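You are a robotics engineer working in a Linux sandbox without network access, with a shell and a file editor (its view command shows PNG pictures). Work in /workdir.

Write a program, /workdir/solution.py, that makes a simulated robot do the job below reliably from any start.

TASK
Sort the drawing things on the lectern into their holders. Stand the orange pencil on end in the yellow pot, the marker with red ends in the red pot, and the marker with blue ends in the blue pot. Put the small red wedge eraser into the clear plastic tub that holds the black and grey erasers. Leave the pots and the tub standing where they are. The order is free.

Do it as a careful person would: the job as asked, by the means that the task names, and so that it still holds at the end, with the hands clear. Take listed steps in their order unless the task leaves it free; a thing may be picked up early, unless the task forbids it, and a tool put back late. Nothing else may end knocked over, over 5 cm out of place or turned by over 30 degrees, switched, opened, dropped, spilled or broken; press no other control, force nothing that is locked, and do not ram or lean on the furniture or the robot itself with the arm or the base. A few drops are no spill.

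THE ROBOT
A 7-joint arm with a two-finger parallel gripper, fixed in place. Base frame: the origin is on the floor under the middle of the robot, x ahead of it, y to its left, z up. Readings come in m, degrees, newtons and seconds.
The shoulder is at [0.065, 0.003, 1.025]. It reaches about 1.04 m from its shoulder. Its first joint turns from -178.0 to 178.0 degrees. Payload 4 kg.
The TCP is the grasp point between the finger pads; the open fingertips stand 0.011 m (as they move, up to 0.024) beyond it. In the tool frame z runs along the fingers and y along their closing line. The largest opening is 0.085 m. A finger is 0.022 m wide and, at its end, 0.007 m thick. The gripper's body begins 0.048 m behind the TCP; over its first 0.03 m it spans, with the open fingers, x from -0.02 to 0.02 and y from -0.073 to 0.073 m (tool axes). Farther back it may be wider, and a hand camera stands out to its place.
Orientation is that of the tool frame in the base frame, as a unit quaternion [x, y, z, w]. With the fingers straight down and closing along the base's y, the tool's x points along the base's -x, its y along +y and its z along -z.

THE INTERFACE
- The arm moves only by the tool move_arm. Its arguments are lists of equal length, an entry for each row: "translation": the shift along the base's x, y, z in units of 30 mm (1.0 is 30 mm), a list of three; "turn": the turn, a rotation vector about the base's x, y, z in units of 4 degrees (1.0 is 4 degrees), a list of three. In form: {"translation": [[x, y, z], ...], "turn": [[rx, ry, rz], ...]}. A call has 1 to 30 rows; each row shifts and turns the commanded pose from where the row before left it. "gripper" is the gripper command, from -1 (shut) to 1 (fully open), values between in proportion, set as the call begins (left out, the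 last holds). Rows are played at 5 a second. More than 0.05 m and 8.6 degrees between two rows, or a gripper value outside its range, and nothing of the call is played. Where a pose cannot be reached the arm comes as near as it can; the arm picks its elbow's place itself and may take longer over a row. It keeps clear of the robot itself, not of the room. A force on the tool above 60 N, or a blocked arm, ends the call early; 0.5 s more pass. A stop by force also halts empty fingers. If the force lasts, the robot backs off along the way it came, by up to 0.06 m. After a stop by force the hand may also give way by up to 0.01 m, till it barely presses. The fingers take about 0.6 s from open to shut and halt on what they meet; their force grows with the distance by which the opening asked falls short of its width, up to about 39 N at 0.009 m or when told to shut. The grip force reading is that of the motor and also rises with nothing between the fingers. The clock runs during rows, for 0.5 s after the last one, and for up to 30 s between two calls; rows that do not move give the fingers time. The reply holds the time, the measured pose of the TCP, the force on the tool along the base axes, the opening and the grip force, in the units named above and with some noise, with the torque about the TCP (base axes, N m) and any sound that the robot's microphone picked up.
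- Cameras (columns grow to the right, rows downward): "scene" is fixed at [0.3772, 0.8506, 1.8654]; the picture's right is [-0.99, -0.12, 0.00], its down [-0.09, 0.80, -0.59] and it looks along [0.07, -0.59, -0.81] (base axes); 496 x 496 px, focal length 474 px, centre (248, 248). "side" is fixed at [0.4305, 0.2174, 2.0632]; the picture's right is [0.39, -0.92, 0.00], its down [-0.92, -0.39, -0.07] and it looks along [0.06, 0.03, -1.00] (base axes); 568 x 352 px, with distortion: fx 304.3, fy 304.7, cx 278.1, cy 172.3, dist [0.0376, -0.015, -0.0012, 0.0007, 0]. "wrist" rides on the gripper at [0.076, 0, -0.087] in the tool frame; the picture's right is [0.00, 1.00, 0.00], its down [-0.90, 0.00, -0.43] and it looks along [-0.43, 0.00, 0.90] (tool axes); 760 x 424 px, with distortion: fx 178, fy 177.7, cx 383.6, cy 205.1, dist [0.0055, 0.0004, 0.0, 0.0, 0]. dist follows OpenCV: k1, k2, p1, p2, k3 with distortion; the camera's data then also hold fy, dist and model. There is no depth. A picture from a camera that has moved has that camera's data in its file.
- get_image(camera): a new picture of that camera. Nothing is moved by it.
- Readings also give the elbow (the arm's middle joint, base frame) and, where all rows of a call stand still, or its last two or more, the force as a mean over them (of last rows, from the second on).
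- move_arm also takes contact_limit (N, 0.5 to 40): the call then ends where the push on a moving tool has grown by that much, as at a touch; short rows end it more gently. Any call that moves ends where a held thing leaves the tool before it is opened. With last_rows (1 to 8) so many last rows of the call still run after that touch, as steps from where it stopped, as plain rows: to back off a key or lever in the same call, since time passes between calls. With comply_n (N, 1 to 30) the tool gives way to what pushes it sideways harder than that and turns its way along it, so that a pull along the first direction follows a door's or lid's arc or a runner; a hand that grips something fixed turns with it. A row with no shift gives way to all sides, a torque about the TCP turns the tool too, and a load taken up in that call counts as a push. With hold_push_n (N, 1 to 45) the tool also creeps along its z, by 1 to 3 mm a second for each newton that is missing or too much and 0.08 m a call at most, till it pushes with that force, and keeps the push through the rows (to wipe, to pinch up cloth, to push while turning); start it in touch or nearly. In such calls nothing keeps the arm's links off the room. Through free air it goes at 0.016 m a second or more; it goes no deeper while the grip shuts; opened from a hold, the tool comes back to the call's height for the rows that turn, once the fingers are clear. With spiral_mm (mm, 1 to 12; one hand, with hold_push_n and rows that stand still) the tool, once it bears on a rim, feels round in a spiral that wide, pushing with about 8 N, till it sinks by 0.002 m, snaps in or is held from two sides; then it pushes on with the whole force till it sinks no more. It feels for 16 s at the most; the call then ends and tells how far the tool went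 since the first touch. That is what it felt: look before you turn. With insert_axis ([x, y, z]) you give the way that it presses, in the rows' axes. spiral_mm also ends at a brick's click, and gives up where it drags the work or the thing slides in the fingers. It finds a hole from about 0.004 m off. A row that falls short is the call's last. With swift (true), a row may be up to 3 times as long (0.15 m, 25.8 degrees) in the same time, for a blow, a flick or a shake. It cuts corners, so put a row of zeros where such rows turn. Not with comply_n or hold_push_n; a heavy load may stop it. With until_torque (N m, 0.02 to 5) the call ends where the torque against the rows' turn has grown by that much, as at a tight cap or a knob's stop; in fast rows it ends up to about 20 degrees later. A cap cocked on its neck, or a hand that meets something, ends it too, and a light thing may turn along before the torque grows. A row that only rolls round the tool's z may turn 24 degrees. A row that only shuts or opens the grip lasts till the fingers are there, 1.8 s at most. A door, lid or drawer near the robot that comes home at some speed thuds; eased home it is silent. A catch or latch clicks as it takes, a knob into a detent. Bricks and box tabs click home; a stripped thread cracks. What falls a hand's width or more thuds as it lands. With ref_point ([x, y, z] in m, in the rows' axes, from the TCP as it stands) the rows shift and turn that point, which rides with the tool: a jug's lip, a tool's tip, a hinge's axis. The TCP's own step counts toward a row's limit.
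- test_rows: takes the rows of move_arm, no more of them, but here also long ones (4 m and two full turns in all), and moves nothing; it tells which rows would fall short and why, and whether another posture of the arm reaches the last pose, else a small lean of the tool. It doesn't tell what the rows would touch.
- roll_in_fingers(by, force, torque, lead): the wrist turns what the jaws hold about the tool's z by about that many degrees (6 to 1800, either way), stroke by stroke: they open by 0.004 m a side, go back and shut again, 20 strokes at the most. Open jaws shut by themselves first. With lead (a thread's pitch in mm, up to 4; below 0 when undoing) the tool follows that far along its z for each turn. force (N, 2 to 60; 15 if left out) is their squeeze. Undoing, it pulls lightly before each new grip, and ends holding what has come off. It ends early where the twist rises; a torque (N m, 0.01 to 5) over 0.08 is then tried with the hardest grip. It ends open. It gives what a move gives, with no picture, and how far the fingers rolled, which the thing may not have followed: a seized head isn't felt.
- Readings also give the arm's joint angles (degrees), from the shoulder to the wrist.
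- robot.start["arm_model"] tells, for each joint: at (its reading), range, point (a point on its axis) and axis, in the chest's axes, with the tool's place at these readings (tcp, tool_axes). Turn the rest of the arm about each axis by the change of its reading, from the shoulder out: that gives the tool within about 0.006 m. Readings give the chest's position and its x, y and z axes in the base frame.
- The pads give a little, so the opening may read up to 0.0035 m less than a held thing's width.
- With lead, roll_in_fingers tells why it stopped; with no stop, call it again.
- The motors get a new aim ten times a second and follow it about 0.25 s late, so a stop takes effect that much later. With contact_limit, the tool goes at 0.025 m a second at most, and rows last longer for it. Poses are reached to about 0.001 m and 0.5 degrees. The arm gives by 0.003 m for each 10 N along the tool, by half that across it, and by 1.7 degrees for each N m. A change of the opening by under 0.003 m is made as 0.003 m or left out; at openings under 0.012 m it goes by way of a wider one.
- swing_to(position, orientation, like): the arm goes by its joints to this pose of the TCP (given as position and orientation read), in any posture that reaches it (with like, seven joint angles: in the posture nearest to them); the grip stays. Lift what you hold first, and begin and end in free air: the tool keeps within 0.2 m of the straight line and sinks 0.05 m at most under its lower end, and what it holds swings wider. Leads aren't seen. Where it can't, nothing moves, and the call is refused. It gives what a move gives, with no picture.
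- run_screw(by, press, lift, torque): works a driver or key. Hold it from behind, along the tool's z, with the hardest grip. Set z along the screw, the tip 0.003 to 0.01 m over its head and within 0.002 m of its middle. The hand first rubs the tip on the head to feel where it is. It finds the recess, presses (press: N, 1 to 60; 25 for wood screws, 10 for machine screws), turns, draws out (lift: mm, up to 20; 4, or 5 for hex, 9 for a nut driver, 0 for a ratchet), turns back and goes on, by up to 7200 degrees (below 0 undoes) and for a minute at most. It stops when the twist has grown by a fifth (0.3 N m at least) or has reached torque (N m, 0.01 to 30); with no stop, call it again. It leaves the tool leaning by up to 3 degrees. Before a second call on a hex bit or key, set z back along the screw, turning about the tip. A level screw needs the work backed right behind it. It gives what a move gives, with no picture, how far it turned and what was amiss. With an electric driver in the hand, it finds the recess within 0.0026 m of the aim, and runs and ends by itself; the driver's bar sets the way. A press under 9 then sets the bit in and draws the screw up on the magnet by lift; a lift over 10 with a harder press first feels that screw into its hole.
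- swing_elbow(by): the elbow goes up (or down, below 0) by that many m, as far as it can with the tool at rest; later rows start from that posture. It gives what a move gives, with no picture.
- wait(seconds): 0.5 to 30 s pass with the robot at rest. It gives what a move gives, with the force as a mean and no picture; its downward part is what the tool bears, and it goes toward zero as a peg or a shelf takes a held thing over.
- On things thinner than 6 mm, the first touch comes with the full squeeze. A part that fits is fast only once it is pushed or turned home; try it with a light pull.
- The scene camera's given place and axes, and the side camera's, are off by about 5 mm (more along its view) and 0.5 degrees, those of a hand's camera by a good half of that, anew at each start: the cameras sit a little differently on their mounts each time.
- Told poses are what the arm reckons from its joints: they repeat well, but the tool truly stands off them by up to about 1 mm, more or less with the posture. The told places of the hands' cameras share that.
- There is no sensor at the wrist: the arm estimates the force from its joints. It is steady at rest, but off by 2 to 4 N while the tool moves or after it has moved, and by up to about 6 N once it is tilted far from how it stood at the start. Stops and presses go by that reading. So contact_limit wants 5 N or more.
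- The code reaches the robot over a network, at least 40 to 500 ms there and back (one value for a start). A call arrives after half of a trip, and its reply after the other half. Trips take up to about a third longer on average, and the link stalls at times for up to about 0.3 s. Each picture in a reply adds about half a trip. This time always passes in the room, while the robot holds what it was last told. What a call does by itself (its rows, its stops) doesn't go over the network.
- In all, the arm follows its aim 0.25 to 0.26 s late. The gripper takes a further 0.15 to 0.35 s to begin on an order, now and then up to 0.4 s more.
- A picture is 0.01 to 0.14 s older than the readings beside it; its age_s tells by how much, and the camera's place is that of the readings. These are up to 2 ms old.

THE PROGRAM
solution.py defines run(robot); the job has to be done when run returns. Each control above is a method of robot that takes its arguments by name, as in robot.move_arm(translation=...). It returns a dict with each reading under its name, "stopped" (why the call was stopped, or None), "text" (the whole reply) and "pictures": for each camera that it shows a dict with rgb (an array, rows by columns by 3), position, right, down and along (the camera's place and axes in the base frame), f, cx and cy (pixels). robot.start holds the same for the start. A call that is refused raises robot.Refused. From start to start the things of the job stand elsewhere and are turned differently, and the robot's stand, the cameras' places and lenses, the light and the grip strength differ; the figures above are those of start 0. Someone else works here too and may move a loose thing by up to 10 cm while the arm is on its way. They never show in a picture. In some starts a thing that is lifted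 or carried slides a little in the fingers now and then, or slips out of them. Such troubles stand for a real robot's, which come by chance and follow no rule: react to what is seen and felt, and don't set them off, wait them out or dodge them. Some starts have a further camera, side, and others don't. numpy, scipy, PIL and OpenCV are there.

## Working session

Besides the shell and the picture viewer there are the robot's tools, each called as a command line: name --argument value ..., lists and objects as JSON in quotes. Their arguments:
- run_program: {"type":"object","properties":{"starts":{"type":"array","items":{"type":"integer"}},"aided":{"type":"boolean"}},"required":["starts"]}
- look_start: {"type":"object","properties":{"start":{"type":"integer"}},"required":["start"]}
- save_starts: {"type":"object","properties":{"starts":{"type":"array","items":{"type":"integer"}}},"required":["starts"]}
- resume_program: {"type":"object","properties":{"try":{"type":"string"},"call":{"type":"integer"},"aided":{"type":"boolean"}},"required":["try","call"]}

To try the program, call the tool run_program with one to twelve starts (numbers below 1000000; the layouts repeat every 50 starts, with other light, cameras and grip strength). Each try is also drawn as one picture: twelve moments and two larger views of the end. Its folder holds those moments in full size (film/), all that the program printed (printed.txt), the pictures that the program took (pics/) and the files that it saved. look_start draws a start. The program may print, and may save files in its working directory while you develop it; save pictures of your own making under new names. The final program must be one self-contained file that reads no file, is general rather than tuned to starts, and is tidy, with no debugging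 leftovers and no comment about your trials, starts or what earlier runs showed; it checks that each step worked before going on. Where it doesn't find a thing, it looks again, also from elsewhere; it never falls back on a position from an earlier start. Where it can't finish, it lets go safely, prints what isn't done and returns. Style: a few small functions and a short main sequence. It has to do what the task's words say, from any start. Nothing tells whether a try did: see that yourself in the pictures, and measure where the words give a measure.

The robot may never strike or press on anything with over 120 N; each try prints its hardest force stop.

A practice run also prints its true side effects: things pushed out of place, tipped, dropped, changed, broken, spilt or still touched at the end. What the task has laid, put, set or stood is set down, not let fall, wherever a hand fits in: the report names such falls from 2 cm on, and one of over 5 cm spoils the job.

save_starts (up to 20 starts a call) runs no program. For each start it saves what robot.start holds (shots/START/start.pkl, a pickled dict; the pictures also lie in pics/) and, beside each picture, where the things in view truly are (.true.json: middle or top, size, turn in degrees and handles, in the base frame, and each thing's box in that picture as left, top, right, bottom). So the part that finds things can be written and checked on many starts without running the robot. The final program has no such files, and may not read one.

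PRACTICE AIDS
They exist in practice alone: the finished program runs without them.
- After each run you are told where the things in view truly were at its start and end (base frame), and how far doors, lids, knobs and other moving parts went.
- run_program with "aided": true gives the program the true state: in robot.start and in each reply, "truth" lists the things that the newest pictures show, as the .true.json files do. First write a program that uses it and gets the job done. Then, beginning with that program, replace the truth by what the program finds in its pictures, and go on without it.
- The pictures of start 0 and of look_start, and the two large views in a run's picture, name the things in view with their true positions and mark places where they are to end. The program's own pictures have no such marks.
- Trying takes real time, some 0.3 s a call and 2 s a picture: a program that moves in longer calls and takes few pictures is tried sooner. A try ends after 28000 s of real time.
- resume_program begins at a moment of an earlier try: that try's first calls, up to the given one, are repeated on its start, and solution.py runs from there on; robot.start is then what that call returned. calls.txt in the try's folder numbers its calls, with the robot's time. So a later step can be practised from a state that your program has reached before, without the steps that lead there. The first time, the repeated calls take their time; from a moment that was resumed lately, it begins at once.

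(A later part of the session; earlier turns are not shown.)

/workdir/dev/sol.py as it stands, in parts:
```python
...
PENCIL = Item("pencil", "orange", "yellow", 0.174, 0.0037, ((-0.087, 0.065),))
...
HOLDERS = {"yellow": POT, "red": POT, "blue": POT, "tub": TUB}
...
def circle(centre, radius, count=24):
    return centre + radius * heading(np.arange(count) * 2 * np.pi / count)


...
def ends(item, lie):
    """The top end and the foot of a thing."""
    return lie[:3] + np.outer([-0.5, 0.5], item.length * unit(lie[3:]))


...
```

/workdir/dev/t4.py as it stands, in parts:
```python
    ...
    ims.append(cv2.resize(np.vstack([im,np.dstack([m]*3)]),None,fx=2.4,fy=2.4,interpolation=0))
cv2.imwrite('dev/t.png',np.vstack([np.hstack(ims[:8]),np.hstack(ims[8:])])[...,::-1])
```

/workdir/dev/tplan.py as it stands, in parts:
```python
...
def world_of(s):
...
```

```bash
cd /workdir && ls . dev runs && cat dev/p0_head.py dev/p1_see.py
```

```text
.:
dev
pics
runs
shots
solution.py
start0

dev:
base.py
m_scene0.png
m_scene1.png
m_side.png
m_wrist.png
o0
o1
p0_head.py
p1_see.py
p2_plan.py
sol.py
summ.py
t.png
t1.py
t2.png
t2.py
t3.py
t4.py
tplan.py
tsee.py

runs:
003_start0
004_start0
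"""Sort the drawing things on the lectern into their holders.

Things are found by fitting their shapes to coloured patches in the pictures. Grips and
ways are chosen with a model of the hand and the arm. A stick is gripped aslant near one
end, turned upright and lowered onto its pot's floor. Units: metres and radians.
"""
from collections import namedtuple
from itertools import combinations, product

import cv2
import numpy as np
from numpy.linalg import norm
from scipy.optimize import least_squares
from scipy.spatial.transform import Rotation

UP = np.array([0.0, 0.0, 1.0])
# Hue from, hue to (degrees) and least saturation.
COLOURS = {"red": (-25, 12, 0.3), "orange": (12, 30, 0.27), "yellow": (28, 70, 0.3), "blue": (200, 245, 0.22)}

# bands: the stretches along the thing that have its colour, from its middle towards its foot.
Item = namedtuple("Item", "name colour holder length radius bands")
PENCIL = Item("pencil", "orange", "yellow", 0.174, 0.0037, ((-0.087, 0.065),))
ERASER = Item("eraser", "red", "tub", 0.022, 0.0055, ())
RED_MARKER = Item("red marker", "red", "red", 0.144, 0.0075, ((-0.072, -0.045), (0.045, 0.072)))
BLUE_MARKER = RED_MARKER._replace(name="blue marker", colour="blue", holder="blue")
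ITEMS = (PENCIL, ERASER, RED_MARKER, BLUE_MARKER)

Holder = namedtuple("Holder", "foot_radius rim_radius height floor")
POT = Holder(0.038, 0.039, 0.100, 0.006)
TUB = Holder(0.066, 0.080, 0.069, 0.004)
HOLDERS = {"yellow": POT, "red": POT, "blue": POT, "tub": TUB}


# ---------------------------------------------------------------- shapes

def unit(v):
    return v / np.maximum(norm(v, axis=-1, keepdims=True), 1e-9)


def heading(angle):
    return np.stack([np.cos(angle), np.sin(angle), np.zeros_like(angle)], axis=-1)


def circle(centre, radius, count=24):
    return centre + radius * heading(np.arange(count) * 2 * np.pi / count)


def pot_shape(foot):
    """A shape is a list of convex parts, each given by points on it."""
    return [np.vstack([circle(foot, POT.foot_radius), circle(foot + POT.height * UP, POT.rim_radius)])]


def item_shape(item, lie):
    """The coloured parts of a thing. A lie is its middle followed by its direction."""
    middle, along = lie[:3], unit(lie[3:])
    across = unit(np.cross(along, UP + [1e-3, 2e-3, 0]))
    frame = np.array([across, np.cross(across, along), along])
    if item is ERASER:
        corners = circle(np.zeros(3), 0.0105, 3)[:, [0, 2, 1]] @ frame
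        top = np.vstack([circle(middle + corner, 0.003, 8) for corner in corners])
        return [np.vstack([top - item.radius * UP, top + item.radius * UP])]
    ring = middle + circle(np.zeros(3), item.radius, 16) @ frame
    return [np.vstack([ring + a * along, ring + b * along]) for a, b in item.bands]


def ends(item, lie):
    """The top end and the foot of a thing."""
    return lie[:3] + np.outer([-0.5, 0.5], item.length * unit(lie[3:]))


def hand_shape(opening):
    """Fingers, linkages and palm in the tool frame, as far as they hide the wrist camera's view."""
    inner = opening / 2 + 0.004
    boxes = [((-0.015, 0.015), (-0.04, 0.04), (-0.07, -0.046))]
    for side in (-1, 1):
        boxes.append(((-0.012, 0.012), (side * inner, side * (inner + 0.011)), (-0.02, 0.024)))
        boxes.append(((-0.02, 0.02), (side * inner, side * (inner + 0.04)), (-0.07, -0.018)))
    return [np.array(list(product(*box))) for box in boxes]


# ---------------------------------------------------------------- pictures

Patch = namedtuple("Patch", "middle outline edge")


class Shot:
    """One picture with its camera. `free` marks the pixels that the hand doesn't hide."""

    def __init__(self, picture, hand=()):
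        self.origin = np.array(picture["position"])
        self.axes = np.array([picture[key] for key in ("right", "down", "along")])
        self.focal = np.array([picture["f"], picture.get("fy", picture["f"])])
        self.centre = np.array([picture["cx"], picture["cy"]]) - 0.5
        self.k1, self.k2 = picture.get("dist", (0, 0))[:2]
        rgb = cv2.GaussianBlur(np.float32(picture["rgb"]) / 255, (0, 0), 0.6)
        cast = np.median((rgb + 0.01) / (rgb.mean(2, keepdims=True) + 0.01), axis=(0, 1))
        self.rgb = rgb / cast
        hue, self.saturation, value = cv2.split(cv2.cvtColor(self.rgb, cv2.COLOR_RGB2HSV))
        self.hue, chroma = (hue + 60) % 360 - 60, self.saturation * value
        self.vivid = chroma > np.maximum(0.04, 0.45 * cv2.dilate(chroma, np.ones((5, 5))))
        self.free = ~self.cover(hand)

    def bulge(self, flat):
        square = np.minimum((flat ** 2).sum(-1, keepdims=True), 9)
        return 1 + self.k1 * square + self.k2 * square ** 2

    def pixels(self, points):
        local = (points - self.origin) @ self.axes.T
        flat = local[..., :2] / np.maximum(local[..., 2:], 0.01)
        return flat * self.bulge(flat) * self.focal + self.centre

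    def ray(self, pixel):
        flat = (pixel - self.centre) / self.focal
        return unit(np.append(flat / self.bulge(flat), 1) @ self.axes)

    def at_height(self, pixel, z):
        ray = self.ray(pixel)
        return self.origin + ray * (z - self.origin[2]) / min(ray[2], -1e-3)

    def hulls(self, shape):
        spots = [self.pixels(part) for part in shape]
        return [s[cv2.convexHull(np.float32(s), returnPoints=False)[:, 0]] for s in spots]

    def fill(self, outlines):
        mask = np.zeros(self.hue.shape, np.uint8)
        for outline in outlines:
            cv2.fillPoly(mask, [np.int32(np.round(outline))], 1)
        return mask > 0

    def cover(self, shape, grow=0):
        mask = np.uint8(self.fill(self.hulls(shape)))
        return cv2.dilate(mask, np.ones((2 * grow + 1,) * 2)) > 0

    def coloured(self, colour):
        low, high, saturation = COLOURS[colour]
        return self.vivid & (self.hue > low) & (self.hue < high) & (self.saturation > saturation)

    def patches(self, colour, free):
        """The largest patches of a colour. `edge` leaves out where a patch may go on unseen."""
        mask = np.uint8(self.coloured(colour) & free)
        inner = cv2.erode(np.uint8(free), np.ones((5, 5)), borderValue=0) > 0
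        outlines = [o[:, 0] for o in cv2.findContours(mask, cv2.RETR_EXTERNAL, cv2.CHAIN_APPROX_NONE)[0]]
        outlines.sort(key=cv2.contourArea, reverse=True)
        found = [Patch(o.mean(0), o, o[inner[o[:, 1], o[:, 0]]]) for o in outlines[:20]]
        return [patch for patch in found if len(patch.edge) >= 8]


def outside(points, hull):
    """How far each point lies outside a convex outline (below 0: inside)."""
    normals = unit(np.roll(hull, -1, 0) - hull) @ [[0, -1], [1, 0]]
    return (points @ normals.T - (hull * normals).sum(1)).max(1)


def fit(shape, guess, views, ties):
    """Fit shape(x) to the patches of views [(shot, free, patches)], keeping ties(x) small.

    Returns x and the worst overlap, from 0 to 1, of the shape with a view's patches.
    """
    edges = [np.vstack([patch.edge for patch in patches]) for _, _, patches in views]
    edges = [edge[::1 + len(edge) // 400] for edge in edges]

    def misfit(y, tolerance):
        x, swell, parts = y[:-1], y[-1], shape(y[:-1])
        terms = [np.ravel(ties(x)), [swell / 0.3]]
        for (shot, _, _), edge in zip(views, edges):
            gap = np.min([outside(edge, hull) for hull in shot.hulls(parts)], axis=0) + 0.45 + swell
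            terms.append(np.sign(gap) * tolerance * np.sqrt(np.log1p((gap / tolerance) ** 2) * 100 / len(gap)))
        return np.concatenate(terms)

    y = np.append(guess, 0.0)
    for tolerance in (8.0, 1.0):
        y = least_squares(misfit, y, args=(tolerance,), x_scale="jac", max_nfev=25, ftol=1e-4).x
    return y[:-1], min(overlap(shape(y[:-1]), *view) for view in views)


def overlap(shape, shot, free, patches):
    """Common area over joint area. At least half of the shape has to be in view."""
    hulls = shot.hulls(shape)
    seen = np.argwhere(shot.fill([patch.outline for patch in patches]))[:, ::-1]
    sample = seen[::1 + len(seen) // 2000]
    common = len(seen) * np.mean(np.min([outside(sample, hull) for hull in hulls], axis=0) < 0)
    whole = sum(cv2.contourArea(np.float32(hull)) for hull in hulls)
    drawn = shot.fill(hulls)
    in_view = min(whole * (drawn & free).sum() / max(drawn.sum(), 1), (drawn & free).sum())
    return common / max(in_view + len(seen) - common, whole / 2)


def best(fits, least):
    """The x of the fit with the best overlap, or None if none has `least`."""
    x, score = max(fits, key=lambda f: f[1], default=(None, 0))
    return x if score >= least else None


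# ---------------------------------------------------------------- finding things

def in_reach(point):
    return norm(point[:2]) < 1.1


def meet(origins, rays):
    """The point nearest to all these rays."""
    across = [np.eye(3) - np.outer(ray, ray) for ray in rays]
    return np.linalg.lstsq(sum(across), sum(a @ o for a, o in zip(across, origins)), rcond=None)[0]


def find_table(shots):
    """The height of the top, from where the pots appear in different pictures."""
    heights = []
    for colour in ("yellow", "red", "blue"):
        sights = []
        for shot in shots:
            fits = []
            for patch in shot.patches(colour, shot.free)[:3]:
                distance = 0.095 * shot.focal[0] / np.sqrt(cv2.contourArea(patch.outline) + 1)
                guess = shot.origin + distance * shot.ray(patch.middle) - POT.height / 2 * UP
                if distance < 2:
                    fits.append(fit(pot_shape, guess, [(shot, shot.free, [patch])], lambda x: []))
            if best(fits, 0.85) is not None:
                sights.append((shot.origin, best(fits, 0.85) + POT.height / 2 * UP))
        for (a, seen_a), (b, seen_b) in combinations(sights, 2):
            rays = unit(np.array([seen_a - a, seen_b - b]))
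            if norm(seen_a - seen_b) < 0.15 and rays[0] @ rays[1] < 0.95:
                heights.append(meet([a, b], rays)[2] - POT.height / 2)
    return np.median(heights) if heights else None


def find_pot(shot, colour, table):
    fits = []
    for patch in shot.patches(colour, shot.free)[:3]:
        guess = shot.at_height(patch.middle, table + POT.height / 2) - POT.height / 2 * UP
        if in_reach(guess) and len(patch.edge) > 50:
            fits.append(fit(pot_shape, guess, [(shot, shot.free, [patch])], lambda x: (x[2] - table) / 1e-4))
    return best(fits, 0.78)


def fit_flat(item, guess, view):
    def ties(lie):
        return np.array([lie[2] - guess[2], lie[5] / 10, norm(lie[3:]) - 1]) / 1e-4
    return fit(lambda lie: item_shape(item, lie), guess, [view], ties)


def find_marker(item, shot, free, table):
    """Two caps, the right way apart, with a pale barrel between them."""
    fits = []
    for caps in combinations(shot.patches(item.colour, free), 2):
        a, b = (shot.at_height(cap.middle, table + item.radius) for cap in caps)
        if abs(norm(b - a) - 0.115) < 0.025 and in_reach(a):
            u, v = np.int32(np.round(np.linspace(caps[0].middle, caps[1].middle, 21))).T
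            if np.median(shot.rgb[v, u].min(1)[6:15]) > 0.8 * shot.rgb[v, u].max(1)[[0, -1]].mean():
                fits.append(fit_flat(item, np.append((a + b) / 2, unit(b - a)), (shot, free, caps)))
    return best(fits, 0.5)


def find_eraser(shot, free, table):
    fits = []
    for patch in shot.patches(ERASER.colour, free):
        spots = np.array([shot.at_height(pixel, table + ERASER.radius) for pixel in patch.outline[::2]])
        if 0.012 < np.ptp(spots, axis=0).max() < 0.05 and in_reach(spots[0]):
            guesses = [np.append(spots.mean(0), heading(angle)) for angle in np.radians([0, 40, 80])]
            fits += [fit_flat(ERASER, guess, (shot, free, [patch])) for guess in guesses]
    return best(fits, 0.68)


def tips(patch):
    along = np.linalg.svd(patch.outline - patch.middle, full_matrices=False)[2][0]
    reach = patch.outline @ along
    return np.array([patch.outline[reach < reach.min() + 1.5].mean(0), patch.outline[reach > reach.max() - 1.5].mean(0)])


def find_pencil(shots, frees, table):
    """The pencil may lean, so it takes two pictures. Its point is taken to be the end that it rests on."""
    def ties(lie):
        return [(norm(lie[3:]) - 1) / 1e-3, (ends(PENCIL, lie)[1, 2] - table - 0.005) / 0.002]

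    fits = []
    for pair in product(*(shot.patches(PENCIL.colour, free)[:10] for shot, free in zip(shots, frees))):
        for order in (1, -1):
            rays = [[shot.ray(pixel) for pixel in tips(patch)] for shot, patch in zip(shots, pair)]
            spots = [meet([shot.origin for shot in shots], two) for two in zip(rays[0], rays[1][::order])]
            low, high = sorted(spots, key=lambda spot: spot[2])
            if 0.08 < norm(low - high) < 0.2 and abs(low[2] - table) < 0.07 and in_reach(low):
                guess = np.append((low + high) / 2 + 0.011 * unit(low - high), unit(low - high))
                views = [(shot, free, [patch]) for shot, free, patch in zip(shots, frees, pair)]
                fits.append(fit(lambda lie: item_shape(PENCIL, lie), guess, views, ties))
    return best(fits, 0.5)


def find_tub(shot, near, table, span):
    """The tub has no colour: look for the edges of its rim and floor, as two rings one above the other."""
    step = 0.001
    offsets = np.arange(-span - 0.085, span + 0.085 + step / 2, step)
    grid = near + np.stack([*np.meshgrid(offsets, offsets), np.zeros((len(offsets),) * 2)], axis=-1)
    x, y = np.meshgrid(*[np.arange(-85, 86) * step] * 2)
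    score = 0
    for radius, height in ((TUB.rim_radius, TUB.height), (TUB.foot_radius, TUB.floor)):
        where = np.float32(shot.pixels(grid * [1, 1, 0] + (table + height) * UP))
        grey = cv2.GaussianBlur(cv2.remap(np.log(shot.rgb.mean(2) + 0.05), where, None, cv2.INTER_LINEAR), (0, 0), 1)
        valid = cv2.erode(cv2.remap(np.float32(shot.free), where, None, cv2.INTER_NEAREST), np.ones((7, 7)))
        slope = cv2.Scharr(grey, -1, 1, 0) / 32 + 1j * cv2.Scharr(grey, -1, 0, 1) / 32
        edges = np.complex64(valid * slope ** 2 / (abs(slope) ** 2 + 0.012 ** 2))
        ring = np.exp(-((np.hypot(x, y) - radius) / 0.0015) ** 2)
        ring = np.complex64(ring * np.exp(2j * np.arctan2(y, x)) / ring.sum())
        score += sum(cv2.matchTemplate(part(edges), part(ring), cv2.TM_CCORR) for part in (np.real, np.imag)) / 2
    _, peak, _, (column, row) = cv2.minMaxLoc(score)
    return grid[row + 85, column + 85] * [1, 1, 0] + table * UP, peak
```

```bash
cd /workdir && cat dev/p2_plan.py dev/tplan.py dev/base.py
```

```text
# ---------------------------------------------------------------- poses and ways

# A pose is x, y, z of the TCP, the tool's lean (a level rotation vector) and its twist about the vertical.
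DOWN = np.diag([-1.0, 1.0, -1.0])
OPENING = 0.038
FINGERTIPS = np.array(list(product((-0.011, 0.011), (-0.02, 0.02), (0.024,))))
# The hand as balls (x, y, z, radius in the tool frame): fingers first, then linkages, cameras and wrist.
HAND = np.array(
    [(0, y, z, 0.013) for y in (-0.024, 0.024) for z in (0.012, -0.008)]
    + [(0, s * y, z, r) for s in (-1, 1) for y, z, r in ((0.033, -0.028, 0.018), (0.04, -0.05, 0.022), (0.048, -0.075, 0.021))]
    + [(0, 0, -0.07, 0.028), (-0.042, 0, -0.106, 0.026), (0.08, 0, -0.104, 0.023)]
    + [(0.058, y, -0.158, 0.026) for y in (-0.028, 0.028)]
    + [(0, 0, z, 0.043) for z in (-0.12, -0.16, -0.2, -0.24)] + [(0, 0, -0.31, 0.07)])
FINGER_BALLS = 4

# A way leads over `poses` and ends with the arm at `joints`.
Way = namedtuple("Way", "cost poses joints")


def rotations(poses):
    turns = poses.reshape(-1, 6)[:, 3:]
    whole = Rotation.from_rotvec(turns * [1, 1, 0]) * Rotation.from_rotvec(turns * UP)
    return (whole.as_matrix() @ DOWN).reshape(poses.shape[:-1] + (3, 3))


def as_pose(position, rotation):
    lean = unit(np.cross(-UP, rotation[:, 2])) * np.arccos(np.clip(-rotation[2, 2], -1, 1))
    rest = Rotation.from_rotvec(-lean).as_matrix() @ rotation @ DOWN
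    return np.r_[position, lean[:2], np.arctan2(rest[1, 0], rest[0, 0])]


def to_base(poses, points):
    return poses[..., None, :3] + points @ np.swapaxes(rotations(poses), -1, -2)


def shifted(pose, shift):
    return pose + np.r_[shift, 0, 0, 0]


def unwound(poses):
    """The same poses, with no twist of over half a turn from one to the next."""
    poses = np.array(poses)
    poses[..., 5] = np.unwrap(poses[..., 5], axis=-1)
    return poses


def between(poses, counts):
    """Poses along the legs, `counts` to each leg, after the first pose."""
    legs = [np.linspace(poses[..., i, :], poses[..., i + 1, :], n + 1, axis=-2)[..., 1:, :] for i, n in enumerate(counts)]
    return np.concatenate(legs, axis=-2)


def frame(along, towards):
    towards = unit(towards - along * (towards @ along))
    return np.column_stack([along, np.cross(towards, along), towards])


def holding(point, along, towards, held_point, held_along):
    """The pose that brings a held thing's point to `point` and its direction to `along`,
    with the fingers coming at it the way of `towards`."""
    rotation = frame(along, towards) @ frame(held_along, np.cross(held_along, [0, 1, 0])).T
    return as_pose(point - rotation @ held_point, rotation)


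class ArmModel:
    """Predicts the joints along many ways at once: the arm moves them as little as it can."""

    def __init__(self, start):
        model, chest = start["arm_model"], np.array(start["chest position"])
        self.zero, self.limits = np.radians(model["at"]), np.radians(model["range"]).T
        self.axes, self.points = unit(np.array(model["axis"])), model["point"] + chest
        self.tcp, self.tool = model["tcp"] + chest, np.transpose(model["tool_axes"])
        self.shoulder = np.append(self.points[0, :2], self.points[1, 2])
        self.stretch = norm(self.points[3] - self.points[1]) + norm(self.points[5] - self.points[3])
        self.hand_length = norm(self.tcp - self.points[5])

    def forward(self, joints):
        rotation, shift, axes, points = np.tile(np.eye(3), (len(joints), 1, 1)), 0, [], []
        for axis, point, angle in zip(self.axes, self.points, (joints - self.zero).T):
            axes.append(rotation @ axis)
            points.append(rotation @ point + shift)
            rotation = rotation @ Rotation.from_rotvec(np.outer(angle, axis)).as_matrix()
            shift = points[-1] - rotation @ point
        return rotation @ self.tcp + shift, rotation @ self.tool, np.stack(axes, 1), np.stack(points, 1)

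    def step(self, joints, position, rotation):
        """One step towards the pose. Returns the joints, and the miss and elbow height before it."""
        at, turned, axes, points = self.forward(joints)
        miss = np.hstack([position - at, 0.3 * Rotation.from_matrix(rotation @ np.swapaxes(turned, 1, 2)).as_rotvec()])
        effect = np.concatenate([np.cross(axes, at[:, None] - points), 0.3 * axes], axis=2)
        for _ in range(2):
            change = (effect @ np.linalg.solve(np.swapaxes(effect, 1, 2) @ effect + 1e-4 * np.eye(6), miss[..., None]))[..., 0]
            stuck = ((joints <= self.limits[0]) & (change < 0)) | ((joints >= self.limits[1]) & (change > 0))
            effect = effect * ~stuck[..., None]
        return np.clip(joints + np.clip(change, -0.4, 0.4), *self.limits), norm(miss, axis=1), points[:, 3, 2]

    def track(self, joints, paths):
        joints, trace, turned = np.tile(joints, (len(paths), 1)), [], rotations(paths)
        for i in range(paths.shape[1]):
            for _ in range(3):
                joints, miss, elbow = self.step(joints, paths[:, i, :3], turned[:, i])
            trace.append((joints, miss, elbow))
        return [np.stack(column, 1) for column in zip(*trace)]

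    def spare_reach(self, poses):
        wrist = poses[..., :3] - self.hand_length * rotations(poses)[..., 2]
        return self.stretch - norm(wrist - self.shoulder, axis=-1)


class World:
    """What is known: the top's height, the holders' feet, how the things lie, and which are put away."""

    def __init__(self, table):
        self.table, self.feet, self.lies, self.done = table, {}, {}, set()

    def plumes(self):
        """The room above a filled pot that its leaning stick may take, as (foot, low, high, radii)."""
        return [(self.feet[item.holder], POT.height, POT.floor + item.length, (POT.rim_radius, 0.33 * item.length))
                for item in self.done if item is not ERASER]

    def clearance(self, poses, item, held=None):
        """The least gap, at each pose, between the hand with what it holds and all but `item`."""
        balls = HAND
        if held is not None:
            spots = np.linspace(*ends(item, held), 8)
            balls = np.vstack([HAND, np.c_[spots, np.full(8, item.radius)]])
        spots = to_base(poses, balls[:, :3])
        height = spots[..., 2] - self.table
        gaps = np.where((np.arange(len(balls)) >= FINGER_BALLS) & (np.arange(len(balls)) < len(HAND)), height, 1.0)
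        walls = [(foot, 0, HOLDERS[name].height, HOLDERS[name][:2]) for name, foot in self.feet.items()]
        for foot, low, high, radii in walls + self.plumes():
            radial = norm(spots[..., :2] - foot[:2], axis=-1) - np.interp(height, (low, high), radii)
            radial = np.maximum(radial, 0) if low else radial
            gaps = np.minimum(gaps, np.hypot(radial, height - np.clip(height, low, high)))
        for other, lie in self.lies.items():
            if other is not item and other not in self.done:
                along = np.clip((spots - lie[:3]) @ lie[3:], -other.length / 2, other.length / 2)
                gaps = np.minimum(gaps, norm(spots - lie[:3] - along[..., None] * lie[3:], axis=-1) - other.radius)
        return (gaps - balls[:, 3]).min(-1)


def shortfall(value, wanted):
    return np.maximum(1 - value / wanted, 0) ** 2


def ways(model, world, start, joints, choices, item, held=None):
    """Clear and reachable ways from `start`, the better first.

    choices are (cost, stops): the way rises, crosses over and then runs straight from stop to stop.
    """
    costs, stops = np.array([c for c, _ in choices]), unwound([s for _, s in choices])
    gaps = world.clearance(between(stops, [3] * (stops.shape[1] - 1)), item, held).min(1) if stops.shape[1] > 1 else 1
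    gaps = np.minimum(gaps, world.clearance(stops[:, 0], item, held))
    spare = model.spare_reach(stops).min(1)
    costs = costs + 4 * shortfall(gaps, 0.025) + shortfall(spare, 0.04)
    order = [i for i in np.argsort(costs) if gaps[i] > 0.002 and spare[i] > 0.004]
    for first in range(0, min(len(order), 120), 20):
        crossings = [(i, poses) for i in order[first:first + 20] for poses in over(model, world, start, stops[i])]
        index, poses = (np.array(column) for column in zip(*crossings))
        paths = between(poses, [3, 16, 3] + [2] * (stops.shape[1] - 1))
        trace, miss, elbow = model.track(joints, paths)
        gap = world.clearance(paths[:, 1:22], item, held).min(1)
        room = np.minimum(trace - model.limits[0], model.limits[1] - trace)
        total = (costs[index] + 3 * shortfall(gap, 0.035) + 0.5 * shortfall(room.min((1, 2)), 0.2)
                 + 0.5 * shortfall(room[:, 21:].min((1, 2)), 0.25) + 0.3 * shortfall(abs(trace[..., 1]).min(1), 0.15)
                 + 0.03 * abs(np.diff(trace, axis=1)).sum((1, 2)) + 0.5 * norm(np.diff(poses[..., :3], axis=1), axis=2).sum(1))
        good = (miss.max(1) < 0.004) & (gap > 0.006) & (elbow.min(1) > world.table + 0.22)
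        taken = set()
        for k in np.argsort(total):
            if good[k] and index[k] not in taken:
                taken.add(index[k])
                yield Way(total[k], poses[k], trace[k, -1])


def over(model, world, start, stops):
    """Variants of the crossing: how high, how far drawn in towards the robot, and which way round."""
    for (level, draw), winding in product([(0, 0), (0.15, 0), (0.2, 0), (0.25, 0), (0.3, 0), (0.2, 1.2), (0.27, 1.2)], (0, 1)):
        poses = unwound([start, start, stops[0], *stops])
        poses[2:, 5] -= winding * 2 * np.pi * np.sign(poses[2, 5] - start[5])
        for pose in poses[1:3]:
            rise = max(world.table + level - pose[2], 0)
            pose[:3] += rise * (UP - draw * unit((pose[:3] - model.shoulder) * [1, 1, 0]))
        yield poses


def beside(model, pose, by):
    """The pose moved along the fingers' closing line, to the side nearer to the robot."""
    side = unit(rotations(pose)[:, 1] * [1, 1, 0])
    return shifted(pose, side * by * np.sign(side @ (model.shoulder - pose[:3]) + 1e-9))


def grips(model, world, item):
    """Choices to take a thing. Their stops: a look from beside, the hover and the grip."""
    lie = world.lies[item]
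    if item is ERASER:
        directions = heading(np.arctan2(lie[4], lie[3]) + np.arange(6) * np.pi / 3)
        options = product(directions, (0.0,), (90, 80, 70, 60), (0,))
    elif lie[5] < -0.15:
        options = product([lie[3:]], (0.045, 0.035), (35, 45, 55, 65), (0, -10, 10, -20, 20, -30, 30))
    else:
        options = product([lie[3:], -lie[3:]], item.length / 2 - np.array([0.02, 0.032]), (35, 45, 55, 65, 75, 85), (0, -7, 7))
    for along, back, slant, roll in options:
        towards = Rotation.from_rotvec(along * np.radians(roll)).apply(frame(along, -UP)[:, 2])
        held_along = np.array([np.sin(np.radians(slant)), 0, np.cos(np.radians(slant))])
        grip = holding(lie[:3] - back * along, along, towards, np.array([0, 0, 0.008]), held_along)
        lift = max(world.table + 0.0015 - to_base(grip, FINGERTIPS)[:, 2].min(), 0)
        grip = shifted(grip, lift * UP)
        hover = shifted(grip, -0.06 * unit(towards + rotations(grip)[:, 2]))
        cost = abs(slant - (90 if item is ERASER else 50)) / 50 + abs(roll) / (10 if lift else 60)
        yield cost, [beside(model, shifted(hover, 0.015 * UP), 0.045), hover, grip]


def in_tool(pose, lie, along):
    """A lie in the tool frame, its direction turned to point the way of the tool's `along`."""
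    rotation = rotations(pose)
    direction = lie[3:] @ rotation
    return np.r_[(lie[:3] - pose[:3]) @ rotation, direction * np.sign(direction @ along)]


def settings(model, world, item, held):
    """Choices to set a held thing down. Their stops: a look from beside, above the holder, and in it."""
    holder, foot = HOLDERS[item.holder], world.feet[item.holder]
    floor, mouth = foot + holder.floor * UP, foot + (holder.height + 0.025) * UP
    for towards in heading(np.radians(np.arange(0, 360, 15))):
        if item is ERASER:
            for pitch in np.radians([0, 15]):
                along = np.cos(pitch) * towards + np.sin(pitch) * UP
                above, down = (holding(spot + item.radius * UP, along, -UP, held[:3], held[3:]) for spot in (mouth, floor))
                yield 2 * pitch, [beside(model, above, 0.03), above, down]
            continue
        for cost, *leans in ((0, 10, 10), (0.3, -10, -10), (0.6, -30, -10)):
            above, down = (holding(spot, -np.cos(lean) * UP - np.sin(lean) * towards, towards, ends(item, held)[1], held[3:])
                           for spot, lean in zip((mouth, floor), np.radians(leans)))
            yield cost + 3 * max(norm(down[3:5]) - 1.1, 0), [beside(model, shifted(above, 0.01 * UP), 0.06), above, down]


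def held_lie(item, lie, grip):
    """How a thing will lie in the tool frame after this grip."""
    held = in_tool(grip, lie, [1, 0, 0])
    if item is ERASER:
        held[3:] = unit(np.cross([0, 1, 0], -UP @ rotations(grip)))
    return held


def pick_ways(model, world, start, joints, item):
    """Ways to a grip from which the holder can be reached as well, the better first."""
    found = []
    for _, way in zip(range(24), ways(model, world, start, joints, list(grips(model, world, item)), item)):
        if len(found) >= 4 or (found and way.cost > min(found)[0] - 0.5):
            break
        held = held_lie(item, world.lies[item], way.poses[-1])
        joints_up = model.track(way.joints, way.poses[None, -2:-1])[0][0, -1]
        onward = next(ways(model, world, way.poses[-2], joints_up, list(settings(model, world, item, held)), item, held), None)
        if onward:
            found.append((way.cost + onward.cost, len(found), way))
    return [way for _, _, way in sorted(found)]


def lookout(model, world, turn=0.0, out=0.0):
    """A pose above the things, with the wrist camera looking down on them."""
    middle = np.mean([world.feet[name] for name in world.feet if name != "tub"], axis=0) - model.shoulder
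    towards = heading(np.arctan2(middle[1], middle[0]) + turn)
    position = model.shoulder * [1, 1, 0] + (0.47 + out) * towards + (world.table + 0.28) * UP
    lean = 0.17 + 3 * max(out, 0)
    return holding(position, np.cos(lean) * towards + np.sin(lean) * UP, -UP, np.zeros(3), np.array([1.0, 0, 0]))
import pickle,json,glob,time,sys,numpy as np
sys.path.insert(0,'dev')
from sol import *
def truth(s):
    th={}
    for f in glob.glob(f'shots/{s}/pics/*.true.json'):
        for t in json.load(open(f))['things']:
            if 'size' in t: th[(t['name'],tuple(t['centre']))]=t
    return list(th.values())
def world_of(s):
    T=truth(s);w=World(.945)
    az=lambda t:np.arctan2(t['centre'][1],t['centre'][0]-.06)
    for n,t in zip(('yellow','red','blue'),sorted([t for t in T if t['name']=='brush pot'],key=lambda t:t['centre'][1])): w.feet[n]=np.r_[t['centre'][:2],.945]
    for t in T:
        if t['name']=='plastic tub': w.feet['tub']=np.r_[t['centre'][:2],.945]
        if t['name']=='drawing pencil': w.lies[PENCIL]=np.r_[t['centre'],heading(np.radians(t['yaw']))*np.cos(.436)-UP*np.sin(.436)]
        if t['name']=='wedge eraser' and t['centre'][2]<.952: w.lies[ERASER]=np.r_[t['centre'],heading(np.radians(t['yaw']))]
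    for it,t in zip((RED_MARKER,BLUE_MARKER),sorted([t for t in T if t['name']=='sketch marker'],key=lambda t:t['centre'][1])): w.lies[it]=np.r_[t['centre'],heading(np.radians(t['yaw']))]
    return w
def home(m,w):
    p=lookout(m,w); a=np.arctan2(p[1],p[0]-.06)
    q=np.r_[a,np.radians([16,0,56,0,98,0])]
    return p,m.track(q,np.tile(p,(1,3,1)))[0][0,-1]
def trial(m,w,it):
    p,q=home(m,w);t0=time.time()
    W=pick_ways(m,w,p,q,it)
    if not W: return f'|{it.name[:3]} FAIL {time.time()-t0:.1f}s                          '
    way=W[0];held=held_lie(it,w.lies[it],way.poses[-1])
    q2=m.track(way.joints,way.poses[None,-2:-1])[0][0,-1]
    o=next(ways(m,w,way.poses[-2],q2,list(settings(m,w,it,held)),it,held))
    return f'|{it.name[:3]} c{way.cost:.1f}+{o.cost:.1f} b{np.degrees(np.arccos(held[5])):2.0f} r{np.degrees(np.arcsin(rotations(way.poses[-1])[2,1])):3.0f} g{w.clearance(way.poses[-1],it)*1000:2.0f} t{np.degrees(norm(o.poses[-1,3:5])):2.0f} g{w.clearance(o.poses[-1],it,held)*1000:2.0f} {time.time()-t0:.0f}s'
if __name__=='__main__':
  for s in range(int(sys.argv[1]),30,2):
    d=pickle.load(open(f'shots/{s}/start.pkl','rb'));m=ArmModel(d);w=world_of(s);out=f'{s:2d}'
    for it in ITEMS:
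        out+=trial(m,w,it); w.done.add(it)
    print(out,flush=True)
import numpy as np, pickle
from scipy.spatial.transform import Rotation as Rot
def pose(r): return np.array(r['position']), Rot.from_quat(r['orientation']).as_matrix()
def rows(p0,R0,p1,R1,step=0.04,ang=7):
    rv=np.degrees(Rot.from_matrix(R1@R0.T).as_rotvec()); d=p1-p0
    n=int(max(1,np.ceil(np.linalg.norm(d)/step),np.ceil(np.linalg.norm(rv)/ang)))
    return [list(d/n/0.03)]*n,[list(rv/n/4)]*n
def down(yaw): return Rot.from_euler('z',yaw,degrees=True).as_matrix()@np.diag([-1.,1,-1])
class A:
    def __init__(s,robot): s.robot=robot; s.r=robot.start; s.log=[]
    def go(s,p,R,step=0.04,**k):
        t,u=rows(*pose(s.r),np.array(p),R,step)
        for i in range(0,len(t),30):
            s.r=s.robot.move_arm(translation=t[i:i+30],turn=u[i:i+30],**k)
        q,Q=pose(s.r)
        print('go',np.round(p,3),'err',np.round(q-p,4),round(np.degrees(Rot.from_matrix(Q@R.T).magnitude()),2),s.r['stopped'],s.r['joint angles'],s.r['t'],list(s.r.get('pictures',{})),s.r['opening'])
        s.log.append(('go',None,(p,R),{k:v for k,v in s.r.items() if k not in ('pictures','truth')})); return s.r
    def snap(s,cam,tag):
        r=s.robot.get_image(camera=cam); s.log.append((tag,cam,r,{k:v for k,v in s.r.items() if k!='pictures'})); return r
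    def save(s): pickle.dump(s.log,open('log.pkl','wb'))
def tilt(az,a,yaw):
    """fingers lean by a towards azimuth az; camera side towards azimuth yaw"""
    ax=np.array([np.sin(np.radians(az)),-np.cos(np.radians(az)),0])
    return Rot.from_rotvec(ax*np.radians(a)).as_matrix()@down(yaw+180)
```

View /workdir/start0/pics/000_scene.png

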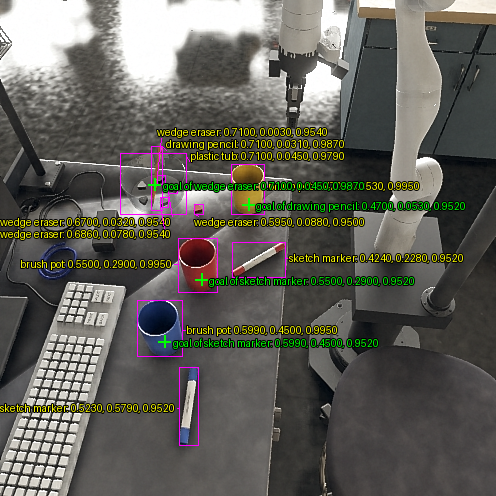

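View /workdir/start0/pics/000_wrist.png

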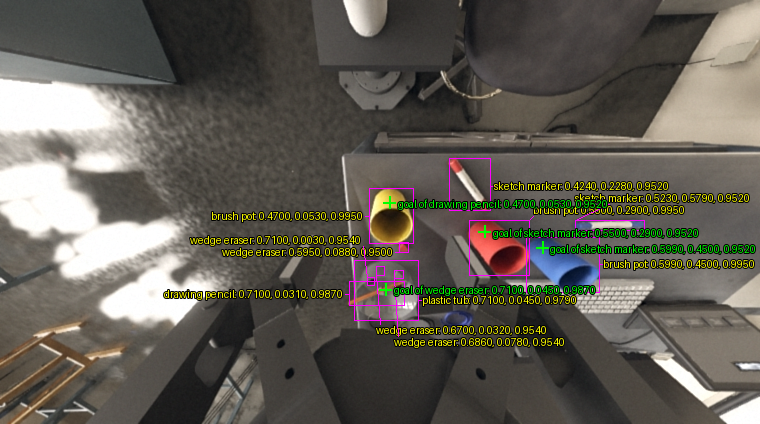

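```bash
cd /workdir && cat dev/o0 dev/o1 | sort -n; cat > dev/lay.py <<'E'
import sys; sys.path.insert(0,'dev')
from tplan import *
S=[int(a) for a in sys.argv[1:]]
ims=[]
for s in S:
    w=world_of(s); im=np.full((440,440,3),255,np.uint8)
    P=lambda p:(int(330-p[1]*400),int(410-p[0]*400))
    for r in (.4,.6,.7,.8,.9): cv2.circle(im,P([.06,0]),int(r*400),(220,220,220))
    for n,f in w.feet.items(): cv2.circle(im,P(f),int(HOLDERS[n].rim_radius*400),dict(yellow=(0,200,220),red=(0,0,255),blue=(255,0,0),tub=(90,90,90))[n],2)
    for it,l in w.lies.items():
        a,b=ends(it,l); cv2.line(im,P(a),P(b),dict(orange=(0,130,255),red=(0,0,255),blue=(255,0,0))[it.colour],5 if it is not PENCIL else 2)
        if it is PENCIL: cv2.circle(im,P(a),4,(0,130,255),-1)
    cv2.circle(im,P([.06,0]),8,(0,0,0),-1); cv2.putText(im,str(s),(10,30),0,1,(0,0,0),2); ims.append(im)
while len(ims)%4: ims.append(ims[0]*0+255)
cv2.imwrite('dev/t.png',np.vstack([np.hstack(ims[i:i+4]) for i in range(0,len(ims),4)]))
E
python dev/lay.py 2 5 24 13 25 0 6 8 10 14 23 27
```

```text
 0|pen c2.7+1.8 b65 r  9 g 8 t55 g11 1s|era c4.2+0.6 b80 r -0 g 8 t10 g19 0s|red c0.9+1.4 b65 r  0 g35 t55 g15 1s|blu c2.3+1.8 b85 r  7 g21 t75 g15 1s
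 1|pen c1.7+1.8 b65 r -0 g12 t55 g11 1s|era c0.2+0.5 b90 r  0 g35 t 0 g19 1s|red c0.7+1.8 b55 r -0 g32 t45 g15 1s|blu c2.3+1.3 b45 r  7 g26 t35 g15 1s
 2|pen c2.7+1.7 b65 r  9 g 8 t55 g11 1s|era c0.2+1.5 b90 r  0 g25 t15 g15 1s|red c0.7+2.2 b55 r  0 g32 t45 g15 1s|blu FAIL 0.0s                          
 3|pen c2.7+1.7 b65 r  9 g 8 t55 g11 1s|era c1.0+2.5 b60 r  0 g23 t30 g 9 1s|red c0.8+1.1 b75 r  0 g36 t65 g15 1s|blu c0.4+1.1 b55 r -0 g32 t45 g15 1s
 4|pen c1.6+2.0 b55 r  0 g12 t45 g11 1s|era c1.0+0.7 b80 r  0 g16 t10 g19 1s|red c0.9+1.4 b65 r  0 g35 t55 g15 1s|blu c0.5+1.2 b55 r -0 g32 t45 g15 1s
 5|pen c1.6+1.9 b55 r  0 g12 t45 g11 1s|era c0.7+1.1 b70 r  0 g33 t20 g15 1s|red c1.1+1.8 b85 r  0 g21 t75 g15 1s|blu FAIL 0.0s                          
 6|pen c1.6+1.7 b55 r  0 g12 t45 g11 1s|era c1.8+2.0 b90 r  0 g 9 t 0 g19 1s|red c0.6+1.4 b65 r  0 g35 t55 g15 1s|blu c0.5+1.2 b55 r  0 g32 t45 g15 1s
 7|pen c1.6+1.7 b55 r  0 g12 t45 g11 1s|era c0.9+1.1 b70 r  0 g24 t20 g15 1s|red c0.7+1.5 b55 r -0 g32 t45 g15 1s|blu c0.4+1.2 b55 r  0 g32 t45 g15 1s
 8|pen c1.6+1.8 b55 r  0 g12 t45 g11 1s|era c2.5+2.0 b60 r  0 g 9 t30 g 9 0s|red c0.9+1.4 b65 r -0 g35 t55 g15 1s|blu c3.8+1.2 b65 r  7 g 5 t55 g15 1s
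 9|pen c2.7+1.7 b65 r  9 g 8 t55 g11 1s|era c0.8+0.8 b80 r -0 g18 t10 g19 1s|red c0.4+1.1 b55 r  0 g32 t45 g15 1s|blu c2.1+1.5 b35 r -7 g20 t25 g15 0s
10|pen c1.6+1.7 b55 r  0 g12 t45 g11 1s|era c2.4+1.1 b70 r  0 g 9 t20 g15 1s|red c0.6+1.1 b65 r  0 g35 t55 g15 1s|blu c0.4+1.2 b55 r  0 g32 t45 g15 1s
11|pen c2.7+1.8 b65 r  9 g 8 t55 g11 1s|era c1.6+1.7 b90 r  0 g13 t15 g15 0s|red c0.4+1.1 b55 r  0 g32 t45 g15 1s|blu c0.5+1.2 b55 r  0 g32 t45 g15 1s
12|pen c2.7+1.9 b65 r  9 g 8 t55 g11 1s|era c0.7+1.1 b70 r  0 g36 t20 g15 1s|red c1.0+1.7 b85 r -0 g36 t75 g15 1s|blu c0.5+1.2 b55 r -0 g32 t45 g15 1s
13|pen c2.7+1.7 b65 r  9 g 8 t55 g11 1s|era FAIL 0.0s                          |red c0.8+1.5 b75 r  0 g37 t65 g15 1s|blu c0.4+1.4 b55 r  0 g32 t45 g15 1s
14|pen c1.6+1.8 b55 r  0 g12 t45 g11 1s|era c3.0+2.1 b60 r  0 g 8 t30 g 9 1s|red c0.7+1.4 b55 r -0 g32 t45 g15 1s|blu c1.7+1.4 b55 r  7 g30 t45 g15 1s
15|pen c2.7+1.8 b65 r  9 g 8 t55 g11 1s|era c0.2+1.5 b90 r  0 g35 t15 g15 1s|red c1.1+1.4 b55 r  0 g32 t45 g15 1s|blu c2.1+1.8 b85 r  7 g23 t75 g15 1s
16|pen c1.6+2.0 b55 r  0 g12 t45 g11 1s|era c0.9+0.5 b90 r  0 g16 t 0 g19 1s|red c0.7+1.3 b65 r  0 g35 t55 g15 1s|blu c0.6+1.1 b65 r -0 g35 t55 g15 1s
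17|pen c1.7+1.9 b65 r -0 g12 t55 g11 1s|era c3.9+1.4 b70 r  0 g 8 t20 g15 1s|red c1.5+2.0 b85 r  0 g35 t75 g15 1s|blu c1.3+1.3 b35 r -0 g22 t25 g15 1s
18|pen c1.6+1.9 b55 r  0 g12 t45 g11 1s|era c0.3+0.9 b90 r  0 g35 t 0 g19 1s|red c0.7+1.3 b65 r  0 g35 t55 g15 1s|blu c0.6+1.9 b65 r  0 g35 t55 g15 1s
19|pen c1.6+1.8 b55 r  0 g12 t45 g11 1s|era c2.3+1.0 b70 r -0 g10 t20 g15 1s|red c0.4+1.7 b55 r -0 g32 t45 g15 1s|blu c2.0+1.9 b85 r -7 g34 t75 g15 1s
20|pen c1.6+1.8 b55 r  0 g12 t45 g11 1s|era c0.4+0.6 b80 r  0 g28 t10 g19 1s|red c0.5+1.5 b55 r -0 g32 t45 g15 1s|blu c0.5+1.1 b55 r -0 g32 t45 g15 1s
21|pen c1.7+1.7 b65 r -0 g12 t55 g11 1s|era c0.2+0.8 b90 r  0 g35 t 0 g19 1s|red c0.8+1.4 b55 r  0 g32 t45 g15 1s|blu c0.4+1.4 b55 r -0 g32 t45 g15 1s
22|pen c1.6+2.0 b55 r  0 g12 t45 g11 1s|era c2.7+2.3 b60 r -0 g 9 t30 g 9 0s|red c0.6+1.2 b65 r  0 g35 t55 g15 1s|blu c0.4+1.2 b55 r  0 g32 t45 g15 1s
23|pen c1.7+1.8 b65 r -0 g12 t55 g11 1s|era c0.2+0.6 b90 r  0 g28 t 0 g19 1s|red c4.7+1.4 b35 r  7 g20 t25 g15 0s|blu c0.4+1.2 b55 r  0 g32 t45 g15 1s
24|pen c2.7+1.8 b65 r  9 g 8 t55 g11 1s|era FAIL 0.0s                          |red c4.4+3.0 b85 r -7 g 5 t75 g 8 0s|blu FAIL 0.0s                          
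25|pen FAIL 0.0s                          |era c0.3+2.0 b90 r  0 g35 t15 g15 1s|red c0.4+1.2 b45 r  0 g28 t35 g15 1s|blu c3.0+1.2 b55 r  7 g30 t45 g15 1s
26|pen c2.7+1.8 b65 r  9 g 8 t55 g11 1s|era c0.5+0.6 b80 r  0 g24 t10 g19 1s|red c0.7+1.4 b55 r -0 g32 t45 g15 1s|blu c0.4+1.3 b55 r -0 g32 t45 g15 1s
27|pen c1.6+2.0 b55 r  0 g12 t45 g11 1s|era c0.9+1.5 b70 r  0 g26 t20 g15 0s|red c5.2+2.8 b85 r -0 g18 t75 g 8 0s|blu c0.4+1.2 b55 r -0 g32 t45 g15 1s
28|pen c1.6+2.0 b55 r  0 g12 t45 g11 1s|era c0.6+0.4 b90 r  0 g21 t 0 g19 0s|red c0.4+1.1 b55 r  0 g32 t45 g15 1s|blu c0.5+1.1 b55 r -0 g32 t45 g15 1s
29|pen c1.6+2.0 b55 r  0 g12 t45 g11 1s|era c0.2+0.5 b90 r  0 g34 t 0 g19 1s|red c0.4+1.1 b55 r  0 g32 t45 g15 1s|blu c0.4+1.2 b55 r  0 g32 t45 g15 1s
```

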